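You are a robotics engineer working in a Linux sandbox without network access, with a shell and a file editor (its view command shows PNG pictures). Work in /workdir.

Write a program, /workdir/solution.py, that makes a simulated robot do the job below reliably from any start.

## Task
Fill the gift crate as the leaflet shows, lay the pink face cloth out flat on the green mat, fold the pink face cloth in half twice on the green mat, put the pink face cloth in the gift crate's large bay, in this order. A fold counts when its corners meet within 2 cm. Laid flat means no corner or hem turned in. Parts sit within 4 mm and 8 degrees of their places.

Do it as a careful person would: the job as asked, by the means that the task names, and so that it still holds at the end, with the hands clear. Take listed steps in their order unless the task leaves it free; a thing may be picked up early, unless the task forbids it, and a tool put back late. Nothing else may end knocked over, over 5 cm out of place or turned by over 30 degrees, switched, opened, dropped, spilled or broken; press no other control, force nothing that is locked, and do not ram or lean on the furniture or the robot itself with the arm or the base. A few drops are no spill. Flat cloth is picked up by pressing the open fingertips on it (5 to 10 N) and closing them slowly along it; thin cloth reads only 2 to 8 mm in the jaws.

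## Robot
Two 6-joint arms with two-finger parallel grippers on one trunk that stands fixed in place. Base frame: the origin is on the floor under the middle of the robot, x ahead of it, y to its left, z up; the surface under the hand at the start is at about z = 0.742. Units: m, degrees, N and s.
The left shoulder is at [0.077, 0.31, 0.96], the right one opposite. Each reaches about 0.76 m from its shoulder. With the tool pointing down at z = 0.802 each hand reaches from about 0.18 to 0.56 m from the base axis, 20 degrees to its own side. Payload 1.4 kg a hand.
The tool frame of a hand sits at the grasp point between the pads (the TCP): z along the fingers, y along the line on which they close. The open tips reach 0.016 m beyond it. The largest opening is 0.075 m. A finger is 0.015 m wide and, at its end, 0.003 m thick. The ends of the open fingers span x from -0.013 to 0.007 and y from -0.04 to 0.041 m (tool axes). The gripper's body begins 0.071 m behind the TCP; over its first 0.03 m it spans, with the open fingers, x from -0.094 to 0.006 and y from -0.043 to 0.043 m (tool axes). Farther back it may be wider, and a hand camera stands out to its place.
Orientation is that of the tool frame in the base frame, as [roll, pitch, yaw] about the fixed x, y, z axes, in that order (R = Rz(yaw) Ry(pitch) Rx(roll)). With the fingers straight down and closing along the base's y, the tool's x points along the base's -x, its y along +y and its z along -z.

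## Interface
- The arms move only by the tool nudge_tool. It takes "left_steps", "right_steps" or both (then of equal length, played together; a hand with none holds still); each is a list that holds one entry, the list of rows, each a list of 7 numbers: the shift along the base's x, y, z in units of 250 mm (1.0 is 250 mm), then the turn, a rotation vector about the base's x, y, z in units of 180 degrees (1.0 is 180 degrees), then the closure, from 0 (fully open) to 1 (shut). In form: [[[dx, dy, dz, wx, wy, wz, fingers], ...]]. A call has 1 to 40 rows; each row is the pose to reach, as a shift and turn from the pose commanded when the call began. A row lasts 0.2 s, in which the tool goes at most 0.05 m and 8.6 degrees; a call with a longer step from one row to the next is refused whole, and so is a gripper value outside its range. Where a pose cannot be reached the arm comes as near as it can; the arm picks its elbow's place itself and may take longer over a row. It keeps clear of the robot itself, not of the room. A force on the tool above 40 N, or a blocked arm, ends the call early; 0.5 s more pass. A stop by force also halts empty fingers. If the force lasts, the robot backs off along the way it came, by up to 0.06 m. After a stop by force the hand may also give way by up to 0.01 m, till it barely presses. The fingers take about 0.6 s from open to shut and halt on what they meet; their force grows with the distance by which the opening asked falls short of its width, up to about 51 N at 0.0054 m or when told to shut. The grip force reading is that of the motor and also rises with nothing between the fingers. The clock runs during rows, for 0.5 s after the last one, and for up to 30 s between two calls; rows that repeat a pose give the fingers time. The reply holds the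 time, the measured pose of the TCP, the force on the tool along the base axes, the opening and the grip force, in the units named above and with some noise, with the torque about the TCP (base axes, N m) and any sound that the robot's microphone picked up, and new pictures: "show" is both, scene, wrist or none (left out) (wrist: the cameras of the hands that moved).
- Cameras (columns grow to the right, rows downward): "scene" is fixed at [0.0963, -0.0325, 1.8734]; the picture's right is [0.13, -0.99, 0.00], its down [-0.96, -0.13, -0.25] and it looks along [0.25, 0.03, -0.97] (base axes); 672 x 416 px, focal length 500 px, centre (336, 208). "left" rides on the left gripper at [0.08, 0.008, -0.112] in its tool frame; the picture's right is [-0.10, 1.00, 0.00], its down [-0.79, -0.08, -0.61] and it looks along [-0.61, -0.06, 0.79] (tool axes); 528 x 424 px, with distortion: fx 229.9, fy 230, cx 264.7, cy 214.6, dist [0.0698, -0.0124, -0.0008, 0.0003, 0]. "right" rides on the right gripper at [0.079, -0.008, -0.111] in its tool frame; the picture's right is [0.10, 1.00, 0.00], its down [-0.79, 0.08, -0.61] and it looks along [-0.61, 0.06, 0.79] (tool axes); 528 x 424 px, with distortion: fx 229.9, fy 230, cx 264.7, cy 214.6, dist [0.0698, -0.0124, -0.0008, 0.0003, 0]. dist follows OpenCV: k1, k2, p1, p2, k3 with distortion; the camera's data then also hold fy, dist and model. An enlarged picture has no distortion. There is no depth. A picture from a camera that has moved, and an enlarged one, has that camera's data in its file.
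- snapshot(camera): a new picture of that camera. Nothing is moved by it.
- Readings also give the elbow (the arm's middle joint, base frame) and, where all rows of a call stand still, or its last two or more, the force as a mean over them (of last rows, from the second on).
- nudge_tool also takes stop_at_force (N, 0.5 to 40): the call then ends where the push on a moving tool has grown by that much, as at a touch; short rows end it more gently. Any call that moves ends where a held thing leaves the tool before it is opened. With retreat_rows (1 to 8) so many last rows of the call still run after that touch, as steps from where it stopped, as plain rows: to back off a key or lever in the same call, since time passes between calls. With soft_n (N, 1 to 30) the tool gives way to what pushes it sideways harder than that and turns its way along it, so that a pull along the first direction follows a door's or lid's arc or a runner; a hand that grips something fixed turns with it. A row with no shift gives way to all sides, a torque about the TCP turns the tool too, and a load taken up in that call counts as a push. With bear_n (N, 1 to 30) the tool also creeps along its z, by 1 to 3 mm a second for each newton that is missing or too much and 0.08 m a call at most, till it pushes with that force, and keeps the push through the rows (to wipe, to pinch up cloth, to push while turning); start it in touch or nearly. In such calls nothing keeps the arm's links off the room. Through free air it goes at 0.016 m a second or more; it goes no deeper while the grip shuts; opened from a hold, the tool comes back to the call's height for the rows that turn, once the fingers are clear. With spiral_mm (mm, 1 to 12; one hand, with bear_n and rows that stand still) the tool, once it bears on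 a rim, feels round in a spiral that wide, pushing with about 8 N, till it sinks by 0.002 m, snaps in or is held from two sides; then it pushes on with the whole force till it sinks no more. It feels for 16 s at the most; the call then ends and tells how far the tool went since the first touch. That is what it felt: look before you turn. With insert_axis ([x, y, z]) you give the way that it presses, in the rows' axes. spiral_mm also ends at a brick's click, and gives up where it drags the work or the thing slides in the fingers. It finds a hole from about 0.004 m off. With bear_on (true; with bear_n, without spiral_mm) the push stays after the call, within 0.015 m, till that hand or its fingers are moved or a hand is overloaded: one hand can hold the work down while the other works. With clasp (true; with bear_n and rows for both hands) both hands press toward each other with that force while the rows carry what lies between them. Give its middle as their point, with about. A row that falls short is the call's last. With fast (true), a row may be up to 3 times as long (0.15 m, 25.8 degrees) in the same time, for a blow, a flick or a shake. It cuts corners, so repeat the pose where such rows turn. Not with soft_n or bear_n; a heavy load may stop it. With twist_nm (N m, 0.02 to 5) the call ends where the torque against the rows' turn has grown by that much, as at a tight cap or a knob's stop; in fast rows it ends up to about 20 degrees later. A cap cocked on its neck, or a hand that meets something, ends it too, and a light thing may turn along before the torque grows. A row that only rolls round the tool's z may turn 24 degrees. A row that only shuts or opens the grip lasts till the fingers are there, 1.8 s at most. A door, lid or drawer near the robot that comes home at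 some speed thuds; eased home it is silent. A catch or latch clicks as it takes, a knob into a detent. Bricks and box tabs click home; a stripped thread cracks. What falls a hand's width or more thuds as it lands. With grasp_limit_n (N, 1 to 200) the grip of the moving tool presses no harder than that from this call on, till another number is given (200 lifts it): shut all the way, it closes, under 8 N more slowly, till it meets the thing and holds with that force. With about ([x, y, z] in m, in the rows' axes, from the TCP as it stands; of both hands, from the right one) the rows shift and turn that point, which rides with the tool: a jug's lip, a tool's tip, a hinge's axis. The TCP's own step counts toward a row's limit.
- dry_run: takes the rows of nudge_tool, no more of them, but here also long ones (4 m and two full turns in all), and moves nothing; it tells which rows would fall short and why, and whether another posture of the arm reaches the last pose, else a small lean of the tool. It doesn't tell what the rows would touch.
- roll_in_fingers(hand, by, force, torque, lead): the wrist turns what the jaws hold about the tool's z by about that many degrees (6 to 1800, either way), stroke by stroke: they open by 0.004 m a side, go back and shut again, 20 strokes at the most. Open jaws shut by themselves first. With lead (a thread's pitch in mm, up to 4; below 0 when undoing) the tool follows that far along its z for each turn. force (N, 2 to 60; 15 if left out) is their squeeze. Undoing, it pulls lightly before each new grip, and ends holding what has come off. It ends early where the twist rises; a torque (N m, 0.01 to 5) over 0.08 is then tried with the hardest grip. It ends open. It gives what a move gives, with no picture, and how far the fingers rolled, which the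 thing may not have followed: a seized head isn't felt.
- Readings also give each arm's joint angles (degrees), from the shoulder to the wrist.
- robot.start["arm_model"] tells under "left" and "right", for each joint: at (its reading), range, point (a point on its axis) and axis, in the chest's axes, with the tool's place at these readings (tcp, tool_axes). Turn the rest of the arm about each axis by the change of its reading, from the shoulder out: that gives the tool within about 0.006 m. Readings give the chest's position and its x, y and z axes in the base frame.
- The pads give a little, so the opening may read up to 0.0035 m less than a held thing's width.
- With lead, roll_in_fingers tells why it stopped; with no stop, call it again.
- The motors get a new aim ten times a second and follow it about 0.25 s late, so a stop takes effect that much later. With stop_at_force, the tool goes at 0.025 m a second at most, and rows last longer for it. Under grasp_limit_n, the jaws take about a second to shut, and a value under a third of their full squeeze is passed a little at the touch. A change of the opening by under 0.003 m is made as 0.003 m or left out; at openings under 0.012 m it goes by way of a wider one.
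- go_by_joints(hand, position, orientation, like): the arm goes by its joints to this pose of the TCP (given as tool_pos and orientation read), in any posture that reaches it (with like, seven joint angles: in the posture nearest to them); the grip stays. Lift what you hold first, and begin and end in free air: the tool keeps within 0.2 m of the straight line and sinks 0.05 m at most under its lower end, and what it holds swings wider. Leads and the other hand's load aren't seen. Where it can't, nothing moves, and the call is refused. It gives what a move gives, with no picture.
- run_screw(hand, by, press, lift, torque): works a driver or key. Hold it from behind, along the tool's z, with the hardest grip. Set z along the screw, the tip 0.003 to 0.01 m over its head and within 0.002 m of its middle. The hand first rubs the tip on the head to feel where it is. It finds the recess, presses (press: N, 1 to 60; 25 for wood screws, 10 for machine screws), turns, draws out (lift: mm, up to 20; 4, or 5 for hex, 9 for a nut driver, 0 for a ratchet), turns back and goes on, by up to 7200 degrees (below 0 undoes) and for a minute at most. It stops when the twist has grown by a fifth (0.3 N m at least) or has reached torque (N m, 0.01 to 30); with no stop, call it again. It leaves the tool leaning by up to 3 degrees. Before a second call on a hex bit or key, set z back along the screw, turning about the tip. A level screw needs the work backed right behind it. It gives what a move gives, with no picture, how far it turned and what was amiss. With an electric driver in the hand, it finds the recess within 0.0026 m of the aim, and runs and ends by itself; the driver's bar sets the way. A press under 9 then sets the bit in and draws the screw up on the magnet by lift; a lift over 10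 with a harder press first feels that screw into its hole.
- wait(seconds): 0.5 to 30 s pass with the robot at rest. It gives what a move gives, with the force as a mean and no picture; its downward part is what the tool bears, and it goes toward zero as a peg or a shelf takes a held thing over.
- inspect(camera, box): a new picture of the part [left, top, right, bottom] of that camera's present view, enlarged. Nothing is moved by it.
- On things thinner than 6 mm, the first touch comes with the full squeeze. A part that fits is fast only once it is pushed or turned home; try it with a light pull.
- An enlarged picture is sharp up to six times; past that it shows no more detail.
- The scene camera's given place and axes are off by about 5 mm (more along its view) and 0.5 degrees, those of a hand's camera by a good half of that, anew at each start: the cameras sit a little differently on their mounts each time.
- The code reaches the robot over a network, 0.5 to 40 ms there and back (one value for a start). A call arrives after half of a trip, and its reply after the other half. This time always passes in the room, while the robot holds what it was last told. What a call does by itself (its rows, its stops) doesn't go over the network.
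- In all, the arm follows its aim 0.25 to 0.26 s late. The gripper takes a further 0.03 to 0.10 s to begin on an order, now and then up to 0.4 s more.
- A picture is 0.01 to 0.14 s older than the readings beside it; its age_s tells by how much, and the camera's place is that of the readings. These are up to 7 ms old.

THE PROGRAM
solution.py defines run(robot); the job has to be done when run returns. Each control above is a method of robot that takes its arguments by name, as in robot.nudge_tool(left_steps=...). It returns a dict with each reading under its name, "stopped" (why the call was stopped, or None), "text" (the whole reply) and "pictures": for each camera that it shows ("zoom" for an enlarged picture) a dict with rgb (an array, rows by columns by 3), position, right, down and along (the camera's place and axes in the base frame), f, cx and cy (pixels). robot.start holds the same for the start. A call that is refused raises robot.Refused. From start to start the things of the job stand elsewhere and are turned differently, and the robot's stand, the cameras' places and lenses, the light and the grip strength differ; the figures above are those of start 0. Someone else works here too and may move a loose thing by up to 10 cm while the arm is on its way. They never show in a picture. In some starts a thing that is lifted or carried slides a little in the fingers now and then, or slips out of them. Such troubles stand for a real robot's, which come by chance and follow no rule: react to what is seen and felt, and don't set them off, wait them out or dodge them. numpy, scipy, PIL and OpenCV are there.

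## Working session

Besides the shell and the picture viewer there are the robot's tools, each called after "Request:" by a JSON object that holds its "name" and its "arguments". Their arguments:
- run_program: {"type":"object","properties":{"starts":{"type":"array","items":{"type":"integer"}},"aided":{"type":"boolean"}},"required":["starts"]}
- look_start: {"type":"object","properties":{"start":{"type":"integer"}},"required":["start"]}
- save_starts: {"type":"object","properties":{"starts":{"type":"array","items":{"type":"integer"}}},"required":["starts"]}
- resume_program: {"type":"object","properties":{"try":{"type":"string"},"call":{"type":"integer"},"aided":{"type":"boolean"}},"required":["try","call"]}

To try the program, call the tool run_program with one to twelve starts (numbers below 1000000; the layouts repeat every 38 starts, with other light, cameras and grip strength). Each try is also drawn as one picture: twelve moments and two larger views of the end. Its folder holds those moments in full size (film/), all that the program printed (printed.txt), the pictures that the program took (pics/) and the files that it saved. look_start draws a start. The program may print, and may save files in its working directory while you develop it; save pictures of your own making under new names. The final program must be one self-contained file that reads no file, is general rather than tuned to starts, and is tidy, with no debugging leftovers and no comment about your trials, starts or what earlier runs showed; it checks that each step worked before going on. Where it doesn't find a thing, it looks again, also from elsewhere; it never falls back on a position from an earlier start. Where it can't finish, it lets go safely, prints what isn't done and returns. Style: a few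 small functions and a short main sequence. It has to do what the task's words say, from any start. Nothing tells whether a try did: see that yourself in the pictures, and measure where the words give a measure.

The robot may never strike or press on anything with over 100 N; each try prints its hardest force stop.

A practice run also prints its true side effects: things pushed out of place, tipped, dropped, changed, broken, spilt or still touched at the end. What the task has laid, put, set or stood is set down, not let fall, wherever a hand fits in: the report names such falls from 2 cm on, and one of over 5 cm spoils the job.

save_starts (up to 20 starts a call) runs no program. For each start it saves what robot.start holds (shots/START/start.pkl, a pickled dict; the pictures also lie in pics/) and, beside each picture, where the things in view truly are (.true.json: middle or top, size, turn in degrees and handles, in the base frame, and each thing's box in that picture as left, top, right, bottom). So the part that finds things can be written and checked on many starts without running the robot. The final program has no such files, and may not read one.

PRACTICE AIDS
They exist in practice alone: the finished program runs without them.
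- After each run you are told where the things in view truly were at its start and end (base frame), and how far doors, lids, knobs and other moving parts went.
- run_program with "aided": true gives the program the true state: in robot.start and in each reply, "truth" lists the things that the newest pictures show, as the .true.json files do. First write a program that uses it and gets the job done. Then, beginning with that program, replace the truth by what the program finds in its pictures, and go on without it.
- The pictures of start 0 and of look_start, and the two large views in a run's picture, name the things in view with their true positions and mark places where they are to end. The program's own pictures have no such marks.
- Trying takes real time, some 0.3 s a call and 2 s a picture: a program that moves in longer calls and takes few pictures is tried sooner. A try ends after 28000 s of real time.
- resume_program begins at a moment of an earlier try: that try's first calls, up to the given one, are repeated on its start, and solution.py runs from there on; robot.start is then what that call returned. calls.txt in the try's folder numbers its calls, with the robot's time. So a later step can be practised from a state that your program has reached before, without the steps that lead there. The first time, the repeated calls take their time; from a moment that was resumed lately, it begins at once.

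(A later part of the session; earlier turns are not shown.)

Request:
{"name": "run_program", "arguments": {"starts": [5,8,1,23,9,19], "aided": true}}

```text
start 5: the program ran to its end; ended at 289 s after 151 calls; force stops 0; side effects: none; picture: runs/029_start5/film.png
truly, at the start (base frame, m): soap dish middle [0.307, 0.153, 0.753], turned -20.0 degrees; round soap middle [0.422, 0.217, 0.752], turned 49.0 degrees; bath oil vial middle [0.338, 0.242, 0.776], turned 86.0 degrees; salt jar middle [0.566, 0.221, 0.773], turned 124.0 degrees; pink face cloth middle [0.436, -0.08, 0.763], its own corners [[0.425, -0.007, 0.746], [0.382, -0.103, 0.745], [0.491, -0.207, 0.745], [0.482, 0.011, 0.747]], 34% lying open; green mat top [0.433, -0.075, 0.742], turned 90.0 degrees; gift crate's large bay top [0.452, -0.4, 0.745], turned 90.0 degrees; green cap middle [0.311, 0.309, 0.753], turned -90.0 degrees; yellow cap middle [0.353, 0.309, 0.753], turned -90.0 degrees; pink cap middle [0.394, 0.309, 0.753], turned -90.0 degrees; pink cap middle [0.311, 0.35, 0.753], turned -90.0 degrees; yellow cap middle [0.353, 0.35, 0.753], turned -90.0 degrees; green cap middle [0.394, 0.35, 0.753], turned -90.0 degrees; cap tray middle [0.353, 0.35, 0.744], turned -90.0 degrees; yellow cap middle [0.311, 0.392, 0.753], turned -90.0 degrees; green cap middle [0.353, 0.392, 0.753], turned -90.0 degrees
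truly, at the end (base frame, m): soap dish middle [0.307, 0.153, 0.753], turned -20.0 degrees; round soap middle [0.422, 0.217, 0.752], turned 49.0 degrees; bath oil vial middle [0.338, 0.242, 0.776], turned 86.0 degrees; salt jar middle [0.566, 0.221, 0.773], turned 124.0 degrees; pink face cloth middle [0.323, -0.122, 0.755], its own corners [[0.255, -0.174, 0.763], [0.265, -0.17, 0.745], [0.254, -0.172, 0.748], [0.248, -0.189, 0.753]], 28% lying open; green mat top [0.433, -0.075, 0.742], turned 90.0 degrees; gift crate's large bay top [0.452, -0.4, 0.745], turned 90.0 degrees; lavender soap middle [0.368, -0.595, 0.752], turned -86.0 degrees; yellow cap middle [0.311, 0.392, 0.753], turned -90.0 degrees; green cap middle [0.353, 0.392, 0.753], turned -90.0 degrees; gift crate middle [0.408, -0.4, 0.756], turned -90.0 degrees; pink cap middle [0.311, 0.35, 0.753], turned -90.0 degrees; brown soap box left front ear middle [0.322, -0.709, 0.741], turned to 0.0 degrees (shut 90.0, open 0.0); pink cap middle [0.394, 0.392, 0.753], turned -90.0 degrees; yellow cap middle [0.353, 0.35, 0.753], turned -90.0 degrees; lip balm display middle [0.463, 0.55, 0.782], turned -90.0 degrees
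truly, parts that move: brown soap box left front ear turns from 90 (shut) to 0 (open) degrees: 0 at the start, 0 to 0 on the way, 0 at the end; brown soap box left side turns from 90 (shut) to 0 (open) degrees: 0 at the start, 0 to 0 on the way, 0 at the end; brown soap box inner wall turns from 90 (shut) to 0 (open) degrees: 0 at the start, 0 to 0 on the way, 0 at the end; brown soap box front wall turns from 90 (shut) to 0 (open) degrees: -0 at the start, -0 to -0 on the way, -0 at the end; brown soap box left back ear turns from 90 (shut) to 0 (open) degrees: 0 at the start, 0 to 0 on the way, 0 at the end; brown soap box wall top turns from 90 (shut) to 0 (open) degrees: 0 at the start, 0 to 0 on the way, 0 at the end

start 8: the program ran to its end; ended at 274 s after 126 calls; force stops 0; side effects: none; picture: runs/029_start8/film.png
truly, at the start (base frame, m): soap dish middle [0.407, 0.204, 0.753], turned 116.0 degrees; round soap middle [0.756, 0.125, 0.752], turned -179.0 degrees; bath oil vial middle [0.496, 0.268, 0.776], turned -126.0 degrees; salt jar middle [0.567, 0.231, 0.773], turned 65.0 degrees; pink face cloth middle [0.471, -0.034, 0.761], its own corners [[0.468, 0.029, 0.748], [0.404, -0.033, 0.745], [0.483, -0.179, 0.745], [0.564, 0.024, 0.749]], 38% lying open; green mat top [0.483, -0.025, 0.742], turned 90.0 degrees; gift crate's large bay top [0.502, -0.35, 0.745], turned 90.0 degrees; yellow cap middle [0.362, 0.441, 0.753], turned -90.0 degrees; pink cap middle [0.362, 0.4, 0.753], turned -90.0 degrees; green cap middle [0.362, 0.359, 0.753], turned -90.0 degrees; green cap middle [0.403, 0.441, 0.753], turned -90.0 degrees; yellow cap middle [0.403, 0.4, 0.753], turned -90.0 degrees; yellow cap middle [0.403, 0.359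, 0.753], turned -90.0 degrees; cap tray middle [0.403, 0.4, 0.744], turned -90.0 degrees; pink cap middle [0.444, 0.441, 0.753], turned -90.0 degrees; green cap middle [0.444, 0.4, 0.753], turned -90.0 degrees
truly, at the end (base frame, m): soap dish middle [0.407, 0.204, 0.753], turned 116.0 degrees; round soap middle [0.756, 0.125, 0.752], turned -179.0 degrees; bath oil vial middle [0.496, 0.268, 0.776], turned -126.0 degrees; salt jar middle [0.567, 0.231, 0.773], turned 65.0 degrees; pink face cloth middle [0.509, -0.073, 0.75], its own corners [[0.446, 0.047, 0.745], [0.414, -0.217, 0.745], [0.543, -0.191, 0.751], [0.531, 0.065, 0.75]], 65% lying open; green mat top [0.483, -0.025, 0.742], turned 90.0 degrees; gift leaflet middle [0.785, -0.167, 0.873], turned -90.0 degrees; gift crate middle [0.458, -0.35, 0.756], turned -90.0 degrees; pink cap middle [0.444, 0.359, 0.753], turned -90.0 degrees; yellow cap middle [0.403, 0.359, 0.753], turned -90.0 degrees; display sign middle [0.558, 0.4, 0.78], turned -90.0 degrees; sign rest middle [0.558, 0.4, 0.749], turned -90.0 degrees; green cap middle [0.362, 0.359, 0.753], turned -90.0 degrees; green cap middle [0.444, 0.4, 0.753], turned -90.0 degrees; charcoal soap middle [0.528, -0.55, 0.752], turned -95.0 degrees; yellow cap middle [0.403, 0.4, 0.753], turned -90.0 degrees
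truly, parts that move: brown soap box left front ear turns from 90 (shut) to 0 (open) degrees: 0 at the start, 0 to 0 on the way, 0 at the end; brown soap box inner wall turns from 90 (shut) to 0 (open) degrees: 0 at the start, 0 to 0 on the way, 0 at the end; brown soap box wall top turns from 90 (shut) to 0 (open) degrees: 0 at the start, 0 to 0 on the way, 0 at the end; brown soap box left side turns from 90 (shut) to 0 (open) degrees: 0 at the start, 0 to 0 on the way, 0 at the end; brown soap box front wall turns from 90 (shut) to 0 (open) degrees: -0 at the start, -0 to -0 on the way, -0 at the end

start 1: the program ran to its end; ended at 296 s after 147 calls; force stops 0; side effects: none; picture: runs/029_start1/film.png
truly, at the start (base frame, m): soap dish middle [0.284, 0.406, 0.751], turned 164.0 degrees; round soap middle [0.631, 0.337, 0.752], turned 53.0 degrees; bath oil vial middle [0.45, 0.37, 0.776], turned 106.0 degrees; salt jar middle [0.522, 0.416, 0.773], turned -43.0 degrees; pink face cloth middle [0.4, 0.176, 0.764], its own corners [[0.397, 0.252, 0.748], [0.355, 0.16, 0.745], [0.445, 0.049, 0.745], [0.462, 0.257, 0.747]], 32% lying open; green mat top [0.383, 0.125, 0.742], turned 90.0 degrees; gift crate's large bay top [0.402, -0.2, 0.745], turned 90.0 degrees; pink cap middle [0.344, 0.509, 0.753], turned -90.0 degrees; yellow cap middle [0.303, 0.509, 0.753], turned -90.0 degrees; green cap middle [0.262, 0.509, 0.753], turned -90.0 degrees; gift crate middle [0.358, -0.2, 0.756], turned -90.0 degrees; display sign middle [0.458, 0.55, 0.78], turned -90.0 degrees; green cap middle [0.344, 0.55, 0.753], turned -90.0 degrees; yellow cap middle [0.303, 0.55, 0.753], turned -90.0 degrees; cap tray middle [0.303, 0.55, 0.744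], turned -90.0 degrees; pink cap middle [0.262, 0.55, 0.753], turned -90.0 degrees
truly, at the end (base frame, m): soap dish middle [0.284, 0.406, 0.751], turned 164.0 degrees; round soap middle [0.631, 0.337, 0.752], turned 53.0 degrees; bath oil vial middle [0.45, 0.37, 0.776], turned 106.0 degrees; salt jar middle [0.522, 0.416, 0.773], turned -43.0 degrees; pink face cloth middle [0.398, -0.2, 0.76], its own corners [[0.331, -0.248, 0.774], [0.354, -0.256, 0.748], [0.328, -0.253, 0.751], [0.326, -0.262, 0.755]], 27% lying open; green mat top [0.383, 0.125, 0.742], turned 90.0 degrees; gift crate's large bay top [0.402, -0.2, 0.745], turned 90.0 degrees; pink cap middle [0.262, 0.55, 0.753], turned -90.0 degrees; green cap middle [0.262, 0.509, 0.753], turned -90.0 degrees; yellow cap middle [0.262, 0.591, 0.753], turned -90.0 degrees; yellow cap middle [0.303, 0.55, 0.753], turned -90.0 degrees; yellow cap middle [0.303, 0.509, 0.753], turned -90.0 degrees; green cap middle [0.303, 0.591, 0.753], turned -90.0 degrees; brown soap box left front ear middle [0.271, -0.509, 0.741], turned to 0.0 degrees (shut 90.0, open 0.0); cap tray middle [0.303, 0.55, 0.744], turned -90.0 degrees; green cap middle [0.344, 0.55, 0.753], turned -90.0 degrees
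truly, parts that move: brown soap box inner wall turns from 90 (shut) to 0 (open) degrees: 0 at the start, 0 to 0 on the way, 0 at the end; brown soap box left side turns from 90 (shut) to 0 (open) degrees: 0 at the start, 0 to 0 on the way, 0 at the end; brown soap box right side turns from 90 (shut) to 0 (open) degrees: 0 at the start, 0 to 0 on the way, 0 at the end; brown soap box left back ear turns from 90 (shut) to 0 (open) degrees: 0 at the start, 0 to 0 on the way, 0 at the end; brown soap box back wall turns from 90 (shut) to 0 (open) degrees: -0 at the start, -0 to -0 on the way, -0 at the end; brown soap box left lid wing turns from 90 (shut) to 0 (open) degrees: 0 at the start, 0 to 0 on the way, 0 at the end; brown soap box lid turns from 90 (shut) to 0 (open) degrees: 0 at the start, 0 to 0 on the way, 0 at the end; brown soap box front wall turns from 90 (shut) to 0 (open) degrees: -0 at the start, -0 to -0 on the way, -0 at the end

start 23: the program ran to its end; ended at 269 s after 142 calls; force stops 0; side effects: none; picture: runs/029_start23/film.png
truly, at the start (base frame, m): soap dish middle [0.228, 0.139, 0.751], turned -101.0 degrees; round soap middle [0.514, 0.202, 0.752], turned 40.0 degrees; bath oil vial middle [0.424, 0.142, 0.776], turned 58.0 degrees; salt jar middle [0.566, 0.107, 0.773], turned 82.0 degrees; pink face cloth middle [0.359, -0.088, 0.761], its own corners [[0.335, -0.013, 0.751], [0.302, -0.114, 0.745], [0.419, -0.215, 0.745], [0.399, 0.002, 0.749]], 36% lying open; green mat top [0.333, -0.125, 0.742], turned 90.0 degrees; gift crate's large bay top [0.352, -0.45, 0.745], turned 90.0 degrees; pink cap middle [0.294, 0.341, 0.753], turned -90.0 degrees; green cap middle [0.253, 0.341, 0.753], turned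 -90.0 degrees; lip balm display middle [0.363, 0.5, 0.782], turned -90.0 degrees; yellow cap middle [0.212, 0.341, 0.753], turned -90.0 degrees; green cap middle [0.294, 0.3, 0.753], turned -90.0 degrees; yellow cap middle [0.253, 0.3, 0.753], turned -90.0 degrees; display sign middle [0.408, 0.3, 0.78], turned -90.0 degrees; pink cap middle [0.212, 0.3, 0.753], turned -90.0 degrees; cap tray middle [0.253, 0.3, 0.744], turned -90.0 degrees
truly, at the end (base frame, m): soap dish middle [0.228, 0.139, 0.751], turned -101.0 degrees; round soap middle [0.514, 0.202, 0.752], turned 40.0 degrees; bath oil vial middle [0.424, 0.142, 0.776], turned 58.0 degrees; salt jar middle [0.566, 0.107, 0.773], turned 82.0 degrees; pink face cloth middle [0.35, -0.445, 0.759], its own corners [[0.286, -0.5, 0.762], [0.397, -0.417, 0.747], [0.3, -0.528, 0.748], [0.286, -0.519, 0.753]], 28% lying open; green mat top [0.333, -0.125, 0.742], turned 90.0 degrees; gift crate's large bay top [0.352, -0.45, 0.745], turned 90.0 degrees; mint lip balm middle [0.272, 0.654, 0.776], turned -40.0 degrees; gift crate middle [0.308, -0.45, 0.756], turned -90.0 degrees; rose lip balm middle [0.318, 0.654, 0.776], turned -40.0 degrees; lavender soap middle [0.268, -0.645, 0.752], turned -86.0 degrees; honey lip balm middle [0.272, 0.7, 0.776], turned -90.0 degrees; lip balm display middle [0.363, 0.5, 0.782], turned -90.0 degrees; honey lip balm middle [0.364, 0.654, 0.776], turned 10.0 degrees; filling block middle [0.318, 0.7, 0.75], turned -90.0 degrees; rose lip balm middle [0.364, 0.7, 0.776], turned 10.0 degrees
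truly, parts that move: brown soap box left side turns from 90 (shut) to 0 (open) degrees: 0 at the start, 0 to 0 on the way, 0 at the end; brown soap box left front ear turns from 90 (shut) to 0 (open) degrees: 0 at the start, 0 to 0 on the way, 0 at the end; brown soap box left back ear turns from 90 (shut) to 0 (open) degrees: 0 at the start, 0 to 0 on the way, 0 at the end; brown soap box front wall turns from 90 (shut) to 0 (open) degrees: -0 at the start, -0 to -0 on the way, -0 at the end; brown soap box wall top turns from 90 (shut) to 0 (open) degrees: 0 at the start, 0 to 0 on the way, 0 at the end; brown soap box inner wall turns from 90 (shut) to 0 (open) degrees: 0 at the start, 0 to 0 on the way, 0 at the end

start 9: the program ran to its end; ended at 283 s after 148 calls; force stops 0; side effects: none; picture: runs/029_start9/film.png
truly, at the start (base frame, m): soap dish middle [0.24, 0.313, 0.751], turned -13.0 degrees; round soap middle [0.482, 0.246, 0.753], turned 59.0 degrees; bath oil vial middle [0.689, 0.262, 0.776], turned -5.0 degrees; salt jar middle [0.618, 0.141, 0.773], turned 86.0 degrees; pink face cloth middle [0.418, -0.018, 0.762], its own corners [[0.422, 0.049, 0.745], [0.362, -0.03, 0.745], [0.447, -0.151, 0.745], [0.501, 0.052, 0.746]], 34% lying open; green mat top [0.383, 0.025, 0.742], turned 90.0 degrees; gift crate's large bay top [0.402, -0.3, 0.745], turned 90.0 degrees; pink cap middle [0.344, 0.409, 0.753], turned -90.0 degrees; yellow cap middle [0.303, 0.409, 0.753], turned -90.0 degrees; green cap middle [0.262, 0.409, 0.753], turned -90.0 degrees; green cap middle [0.344, 0.45, 0.753], turned -90.0 degrees; yellow cap middle [0.303, 0.45, 0.753], turned -90.0 degrees; display sign middle [0.458, 0.45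, 0.78], turned -90.0 degrees; cap tray middle [0.303, 0.45, 0.744], turned -90.0 degrees; gift crate middle [0.358, -0.3, 0.756], turned -90.0 degrees; sign rest middle [0.458, 0.45, 0.749], turned -90.0 degrees
truly, at the end (base frame, m): soap dish middle [0.24, 0.313, 0.751], turned -13.0 degrees; round soap middle [0.482, 0.246, 0.753], turned 59.0 degrees; bath oil vial middle [0.689, 0.262, 0.776], turned -5.0 degrees; salt jar middle [0.618, 0.141, 0.773], turned 86.0 degrees; pink face cloth middle [0.406, -0.298, 0.76], its own corners [[0.348, -0.354, 0.76], [0.466, -0.244, 0.748], [0.361, -0.391, 0.756], [0.342, -0.38, 0.749]], 29% lying open; green mat top [0.383, 0.025, 0.742], turned 90.0 degrees; gift crate's large bay top [0.402, -0.3, 0.745], turned 90.0 degrees; yellow cap middle [0.262, 0.491, 0.753], turned -90.0 degrees; green cap middle [0.303, 0.491, 0.753], turned -90.0 degrees; lavender soap middle [0.318, -0.495, 0.752], turned -86.0 degrees; pink cap middle [0.262, 0.45, 0.753], turned -90.0 degrees; brown soap box left front ear middle [0.271, -0.609, 0.741], turned to 0.0 degrees (shut 90.0, open 0.0); yellow cap middle [0.303, 0.45, 0.753], turned -90.0 degrees; pink cap middle [0.344, 0.491, 0.753], turned -90.0 degrees; green cap middle [0.262, 0.409, 0.753], turned -90.0 degrees; cap tray middle [0.303, 0.45, 0.744], turned -90.0 degrees
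truly, parts that move: brown soap box left side turns from 90 (shut) to 0 (open) degrees: 0 at the start, 0 to 0 on the way, 0 at the end; brown soap box left back ear turns from 90 (shut) to 0 (open) degrees: 0 at the start, 0 to 0 on the way, 0 at the end; brown soap box back wall turns from 90 (shut) to 0 (open) degrees: -0 at the start, -0 to -0 on the way, -0 at the end; brown soap box left lid wing turns from 90 (shut) to 0 (open) degrees: 0 at the start, 0 to 0 on the way, 0 at the end; brown soap box right side turns from 90 (shut) to 0 (open) degrees: 0 at the start, 0 to 0 on the way, 0 at the end; brown soap box left front ear turns from 90 (shut) to 0 (open) degrees: 0 at the start, 0 to 0 on the way, 0 at the end; brown soap box inner wall turns from 90 (shut) to 0 (open) degrees: 0 at the start, 0 to 0 on the way, 0 at the end; brown soap box front wall turns from 90 (shut) to 0 (open) degrees: -0 at the start, -0 to -0 on the way, -0 at the end

start 19: the program ran to its end; ended at 308 s after 139 calls; force stops 0; side effects: none; picture: runs/029_start19/film.png
truly, at the start (base frame, m): soap dish middle [0.288, 0.101, 0.753], turned -29.0 degrees; round soap middle [0.477, 0.146, 0.752], turned 31.0 degrees; bath oil vial middle [0.378, 0.13, 0.776], turned 152.0 degrees; salt jar middle [0.308, 0.19, 0.773], turned 4.0 degrees; pink face cloth middle [0.447, -0.162, 0.762], its own corners [[0.442, -0.089, 0.745], [0.39, -0.164, 0.745], [0.485, -0.302, 0.745], [0.504, -0.086, 0.747]], 36% lying open; gift crate's large bay top [0.452, -0.45, 0.745], turned 90.0 degrees; yellow cap middle [0.312, 0.341, 0.753], turned -90.0 degrees; green cap middle [0.353, 0.341, 0.753], turned -90.0 degrees; pink cap middle [0.312, 0.3,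 0.753], turned -90.0 degrees; pink cap middle [0.394, 0.341, 0.753], turned -90.0 degrees; yellow cap middle [0.353, 0.3, 0.753], turned -90.0 degrees; cap tray middle [0.353, 0.3, 0.744], turned -90.0 degrees; green cap middle [0.394, 0.3, 0.753], turned -90.0 degrees; green cap middle [0.312, 0.259, 0.753], turned -90.0 degrees; yellow cap middle [0.353, 0.259, 0.753], turned -90.0 degrees; pink cap middle [0.394, 0.259, 0.753], turned -90.0 degrees
truly, at the end (base frame, m): soap dish middle [0.288, 0.101, 0.753], turned -29.0 degrees; round soap middle [0.477, 0.146, 0.752], turned 31.0 degrees; bath oil vial middle [0.378, 0.13, 0.776], turned 152.0 degrees; salt jar middle [0.308, 0.19, 0.773], turned 4.0 degrees; pink face cloth middle [0.453, -0.081, 0.748], its own corners [[0.342, 0.057, 0.745], [0.486, 0.046, 0.751], [0.483, -0.21, 0.752], [0.329, -0.206, 0.745]], 78% lying open; gift crate's large bay top [0.452, -0.45, 0.745], turned 90.0 degrees; gift leaflet middle [0.767, -0.162, 0.873], turned -98.0 degrees; pink cap middle [0.394, 0.259, 0.753], turned -90.0 degrees; display sign middle [0.508, 0.3, 0.78], turned -90.0 degrees; yellow cap middle [0.353, 0.259, 0.753], turned -90.0 degrees; sign rest middle [0.508, 0.3, 0.749], turned -90.0 degrees; green cap middle [0.394, 0.3, 0.753], turned -90.0 degrees; gift crate middle [0.408, -0.45, 0.756], turned -90.0 degrees; green cap middle [0.312, 0.259, 0.753], turned -90.0 degrees; yellow cap middle [0.353, 0.3, 0.753], turned -90.0 degrees; cap tray middle [0.353, 0.3, 0.744], turned -90.0 degrees
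truly, parts that move: brown soap box left front ear turns from 90 (shut) to 0 (open) degrees: 0 at the start, 0 to 0 on the way, 0 at the end; brown soap box left side turns from 90 (shut) to 0 (open) degrees: 0 at the start, 0 to 0 on the way, 0 at the end; brown soap box inner wall turns from 90 (shut) to 0 (open) degrees: 0 at the start, 0 to 0 on the way, 0 at the end; brown soap box front wall turns from 90 (shut) to 0 (open) degrees: -0 at the start, -0 to -0 on the way, -0 at the end; brown soap box left back ear turns from 90 (shut) to 0 (open) degrees: 0 at the start, 0 to 0 on the way, 0 at the end
```

```bash
cd /workdir && ls && wc -l src/*.py dev/*.py
```

```text
__pycache__
dev
mk.sh
pics
runs
shots
solution.py
src
start0
tmp
    95 src/a_geometry.py
   223 src/b_view.py
   169 src/c_arm.py
   332 src/d_rig.py
   208 src/e_things.py
    89 src/f_bench.py
   336 src/g_parts.py
    91 src/h_cloth.py
   190 src/i_fold.py
    60 dev/base.py
    10 dev/c1.py
    19 dev/c2.py
    45 dev/cl.py
    81 dev/dbg.py
    19 dev/e1.py
     3 dev/e10.py
    16 dev/e11.py
    12 dev/e12.py
    29 dev/e13.py
    16 dev/e14.py
    20 dev/e2.py
    13 dev/e3.py
    12 dev/e4.py
    10 dev/e5.py
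    15 dev/e6.py
    21 dev/e7.py
    17 dev/e8.py
    17 dev/e9.py
    37 dev/kin.py
     5 dev/p1.py
  2210 total
```

```bash
cd /workdir && cat src/i_fold.py
```

```text
# ---------------------------------------------------------------- handling the cloth

def tips_goal(tips, turn, opening=None):
    return Goal(tips - TIP * turn[:, 2], turn, opening)


def tips_of(rig, arm):
    position, turn = rig.pose(arm)
    return position + TIP * turn[:, 2]


def tips_ease(bench, arm, goal):
    """The room (m) that a hand has at this goal, up to what is enough; a degree to a joint's limit counts as 1 mm."""
    rig = bench.rig
    if arm.slack(goal.position, goal.turn) < -12:
        return 0.001 * arm.slack(goal.position, goal.turn)
    read = rig.reading(arm, goal.position, goal.turn)
    points, radii = hand_points(goal.position, goal.turn, 0.05)
    over_crate = (abs((points - bench.crate.position) @ bench.crate.axes)[:, :2] < CRATE_SIZE / 2).all(1)
    free = np.maximum(np.maximum(points[:, 2] - 0.812, 0.04 - rig.off_mat(points)), over_crate)
    room = np.min([free, rig.off_leaflets(points) + 0.008] + [part.distance(points) for part in bench.seated], 0) - radii
    return min(room.min(), off_stand(*read, 0.05), 0.001 * arm.slack(*read), 0.006)


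def best_goal(bench, arm, tips, yaw, lean, askew=30, roll=0.0):
    """A goal for the fingertips with about this yaw and lean, as reach and room allow, and a score for it."""
    best = (-1.0, None)
    ways = itertools.product(np.arange(-askew, askew + 1, 7.5), np.arange(-10, 46, 5))
    for cost, turned, leaning in sorted((3e-5 * abs(t) + 6e-5 * abs(l - lean), t, l) for t, l in ways):
        if 0.006 - cost <= best[0]:
            break
        goal = tips_goal(tips, rot(np.radians(roll) * at(heading(yaw + turned), 0)) @ fingers_down(yaw + turned, leaning))
        best = max(best, (tips_ease(bench, arm, goal) - cost, goal), key=lambda pair: pair[0])
    return best


def holds_cloth(arm):
    return arm.opening == 0 and arm.gap > 0.0015


def pinch(rig, cloth, goals, opening, layers=1):
    """Press the open fingertips on the cloth and shut them. goals: by hand, a goal at the mat's height and a shift
    of the hand while it shuts. Returns whether every hand holds cloth."""
    for arm in rig.arms:
        if arm not in goals:
            rig.park(arm)
    for arm, (goal, _) in goals.items():
        rig.travel(arm, goal.position + 0.065 * UP, goal.turn, opening, floor=0.8)
    if cloth.has_moved(rig, [rig.look(arm.name) for arm in goals] + [rig.look("scene", at(cloth.outline, MAT_Z))]):
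        note(rig, 'cloth has moved')
        return False
    rig.settle({arm: Goal(goal.position + (0.011 + LAYER * layers) * UP, goal.turn) for arm, (goal, _) in goals.items()}, 0.002)
    for arm in goals:
        rig.shift(arm, -0.04 * UP, stop_at_force=4)
    brief(rig, ' touch', list(goals))
    rig.play({arm: [(arm.position + at(shift, 0) * t, arm.turn, opening * (1 - t)) for t in np.r_[0, 0, np.linspace(0, 1, 9)]]
              for arm, (_, shift) in goals.items()}, bear_n=7, insert_axis=[0, 0, -1])
    brief(rig, ' shut', list(goals))
    return all(holds_cloth(arm) for arm in goals)


def draw(bench, paths, speed=0.08, askew=30):
    """Move the fingertips along paths of (place, yaw, lean), by hand. Returns whether the cloth is still held."""
    found = {arm: [best_goal(bench, arm, *stop, askew) for stop in path] for arm, path in paths.items()}
    stopped = bench.rig.move({arm: [goal for _, goal in path] for arm, path in found.items()}, speed)
    brief(bench.rig, ' draw ' + str([[round(1000 * s) for s, _ in path] for path in found.values()]), list(paths))
    return all(holds_cloth(arm) for arm in paths)


def release(rig, arms, opening=OPEN, ahead=np.zeros(2), brush=0.0):
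    """Open the fingers so that only the one ahead moves, brush on that way over the cloth, and lift them."""
    steps = {arm: [(opening - arm.gap) / 2 * t for t in (0.25, 0.5, 0.75, 1, 1)] for arm in arms}
    rig.play({arm: [(arm.position + at(step * ahead, 0.002), arm.turn, arm.gap + 2 * step) for step in steps[arm]] for arm in arms})
    film(rig, 'open')
    rig.through({arm: [(arm.position + at(brush * ahead, rise), arm.turn, opening) for rise in (0.004, 0.08)] for arm in arms}, 0.08)


def let_lie(rig, arms):
    """Give up a pinch without dragging the cloth."""
    rig.through({arm: [(arm.position + 0.015 * UP, arm.turn, arm.opening)] for arm in arms}, 0.1)
    release(rig, arms)
    return False


def folding_place(rig):
    """Where on the mat the open cloth is best reached: not too near the robot, and a little to one side."""
    wanted = np.array([0.4, 0.07 if rig.mat[1] > 0 else -0.07])
    return rig.on_mat(*np.clip((wanted - rig.mat) @ spin(rig.mat_yaw)[:2, :2], [-0.025, -0.045], [0.04, 0.045]))


def corner_grips(bench, cloth):
    """Pinches of two corners that seem to share a side, by the left and the right hand, the most promising first."""
    found = []
    for left, right in itertools.permutations(cloth.bare_corners(), 2):
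        across, yaw = length(left.place - right.place), wrap(bearing(left.place - right.place) - 90)
        sides = (cloth.outline - left.place) @ heading(yaw)
        if 0.11 < across < CLOTH + 0.012 and abs(yaw) < 100:
            goals = [best_goal(bench, arm, at(corner.place + 0.032 * corner.inward, MAT_Z + 0.003), yaw, 20, 45)
                     for arm, corner in zip(bench.rig.arms, (left, right))]
            score = 2 * (left.score + right.score) + 4 * across - 3 * min(sides.max(), -sides.min()) + 30 * min(s for s, _ in goals)
            found.append((score, {arm: (goal, np.zeros(2)) for arm, (_, goal) in zip(bench.rig.arms, goals)}))
    note(bench.rig, 'grips ' + str([round(float(s), 2) for s, _ in sorted(found, key=lambda pair: -pair[0])[:4]]))
    return [goals for _, goals in sorted(found, key=lambda pair: -pair[0])]


def spread(bench, cloth):
    """Lift the cloth by two corners, and lay it down again drawing it away from the robot."""
    rig = bench.rig
    goals = corner_grips(bench, cloth)[0]
    if not pinch(rig, cloth, goals, 0.05) or max(arm.gap for arm in rig.arms) > 0.011:
        return let_lie(rig, rig.arms)
    apart = min(length(tips_of(rig, rig.left) - tips_of(rig, rig.right)) + 0.04, CLOTH - 0.065)
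    middle, axes = folding_place(rig), spin(rig.mat_yaw)[:2, :2]
    rig.through({arm: [(arm.position + 0.08 * UP, arm.turn, 0)] for arm in rig.arms}, 0.1)
    for stops in ([(0.02, 1.0), (-0.14, 1.01)], [(-0.09, 0.955), (-0.01, 0.87), (0.07, 0.785), (0.095, 0.768)]):
        draw(bench, {arm: [(at(middle + axes @ [x, arm.side * apart / 2], z), rig.mat_yaw, 25) for x, z in stops]
                     for arm in rig.arms})
    release(rig, rig.arms)


def edge_pinch(bench, arm, edge, outward, depth, opening, yaw, lean, roll=0.0):
    """A pinch with one finger at this depth from an edge, and the other pushing the edge toward it from outside."""
    score, goal = best_goal(bench, arm, at(edge + (opening / 2 - depth) * outward, MAT_Z + 0.003), yaw, lean, 15, roll)
    across = unit(goal.turn[:2, 1]) * np.sign(goal.turn[:2, 1] @ outward)
    goal.position[:2] += opening / 2 * (across - outward)
    return score, (goal, -opening / 2 * across)


def arc(start, end, stops):
    return [at(start[:2] + share * (end - start[:2]), MAT_Z + height) for share, height in stops]


def fold_toward_robot(bench, cloth):
    """Fold the open cloth's far corners onto its near ones, with both hands."""
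    rig, corners = bench.rig, cloth.frame(bench.rig.mat_yaw)
    ahead = unit(corners[1] + corners[2] - corners[0] - corners[3])
    yaw, goals, ends = bearing(ahead), {}, {}
    for arm, far, near in ((rig.left, corners[2], corners[3]), (rig.right, corners[1], corners[0])):
        inward = heading(yaw - 90 * arm.side)
        outward = heading(yaw + 15 * arm.side)
        goals[arm] = edge_pinch(bench, arm, far + 0.014 * inward, outward, 0.032, 0.04, yaw - 75 * arm.side, 20)[1]
        held = goals[arm][0].position[:2] + TIP * goals[arm][0].turn[:2, 2] + goals[arm][1] - far
        ends[arm] = near + held + (0.005 - 2 * held @ ahead) * ahead + 0.006 * heading(yaw - 90)
    if not pinch(rig, cloth, goals, 0.04):
        return let_lie(rig, rig.arms)
    stops = [(0.04, 0.033), (0.2, 0.073), (0.5, 0.093), (0.8, 0.063), (0.96, 0.035), (1.0, 0.027)]
    held = draw(bench, {arm: [(place, yaw - arm.side * (75 + 20 * share), 20)
                              for place, (share, _) in zip(arc(tips_of(rig, arm), ends[arm], stops), stops)]
                        for arm in rig.arms})
    film(rig, 'fold1')
    release(rig, rig.arms, 0.05, -ahead, 0.03)
    return held


def fold_to_the_right(bench, cloth):
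    """Fold the halved cloth's left end onto its right one, with the hand that reaches both better."""
    rig, corners = bench.rig, cloth.frame(bench.rig.mat_yaw)
    left, right = corners[2:].mean(0), corners[:2].mean(0)
    outward = unit(left - right)
    yaw, end = bearing(outward) - 90, right + 0.04 * outward
    arm = min(rig.arms, key=lambda arm: max(arm.distance(left), arm.distance(end)))
    if not pinch(rig, cloth, {arm: edge_pinch(bench, arm, left, outward, 0.037, 0.045, yaw, 10, -4)[1]}, 0.045, 2):
        return let_lie(rig, [arm])
    stops = [(0.04, 0.036), (0.2, 0.071), (0.5, 0.091), (0.8, 0.066), (0.96, 0.045), (1.0, 0.038)]
    held = draw(bench, {arm: [(place, yaw, 10) for place in arc(tips_of(rig, arm), end, stops)]}, askew=0)
    film(rig, 'fold2')
    release(rig, [arm], 0.055, -outward, 0.035)
    return held


def put_in_bay(bench, cloth):
    """Take the folded cloth by its open edge, and lay it in the crate's large bay."""
    rig, arm, corners = bench.rig, bench.rig.right, cloth.frame(bench.rig.mat_yaw)
    left, right = corners[2:].mean(0), corners[:2].mean(0)
    outward = unit(right - left)
    yaw = bearing(outward) + 90
    if not pinch(rig, cloth, {arm: edge_pinch(bench, arm, right, outward, 0.046, 0.055, yaw, 5, 6)[1]}, 0.055, 4):
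        return let_lie(rig, [arm])
    start, crate = tips_of(rig, arm), bench.crate
    over = crate.place(at(BAY + [0, 0.04], 0.9))
    draw(bench, {arm: [(start + at(-0.01 * outward, 0.04), yaw, 5), (start + at(-0.05 * outward, 0.12), yaw, 5),
                       (at([over[0], start[1]], 0.9), yaw, 5)]}, askew=0)
    film(rig, 'hang')
    stops = [(0.04, 0.9), (0.04, 0.86), (0.02, 0.82), (-0.015, 0.78), (-0.02, 0.772)]
    held = draw(bench, {arm: [(crate.place(at(BAY + [0, y], z)), bearing(crate.axes[:, 0]), 5) for y, z in stops]}, askew=0)
    film(rig, 'bay')
    release(rig, [arm], 0.055, -crate.axes[:2, 1])
    return held
```

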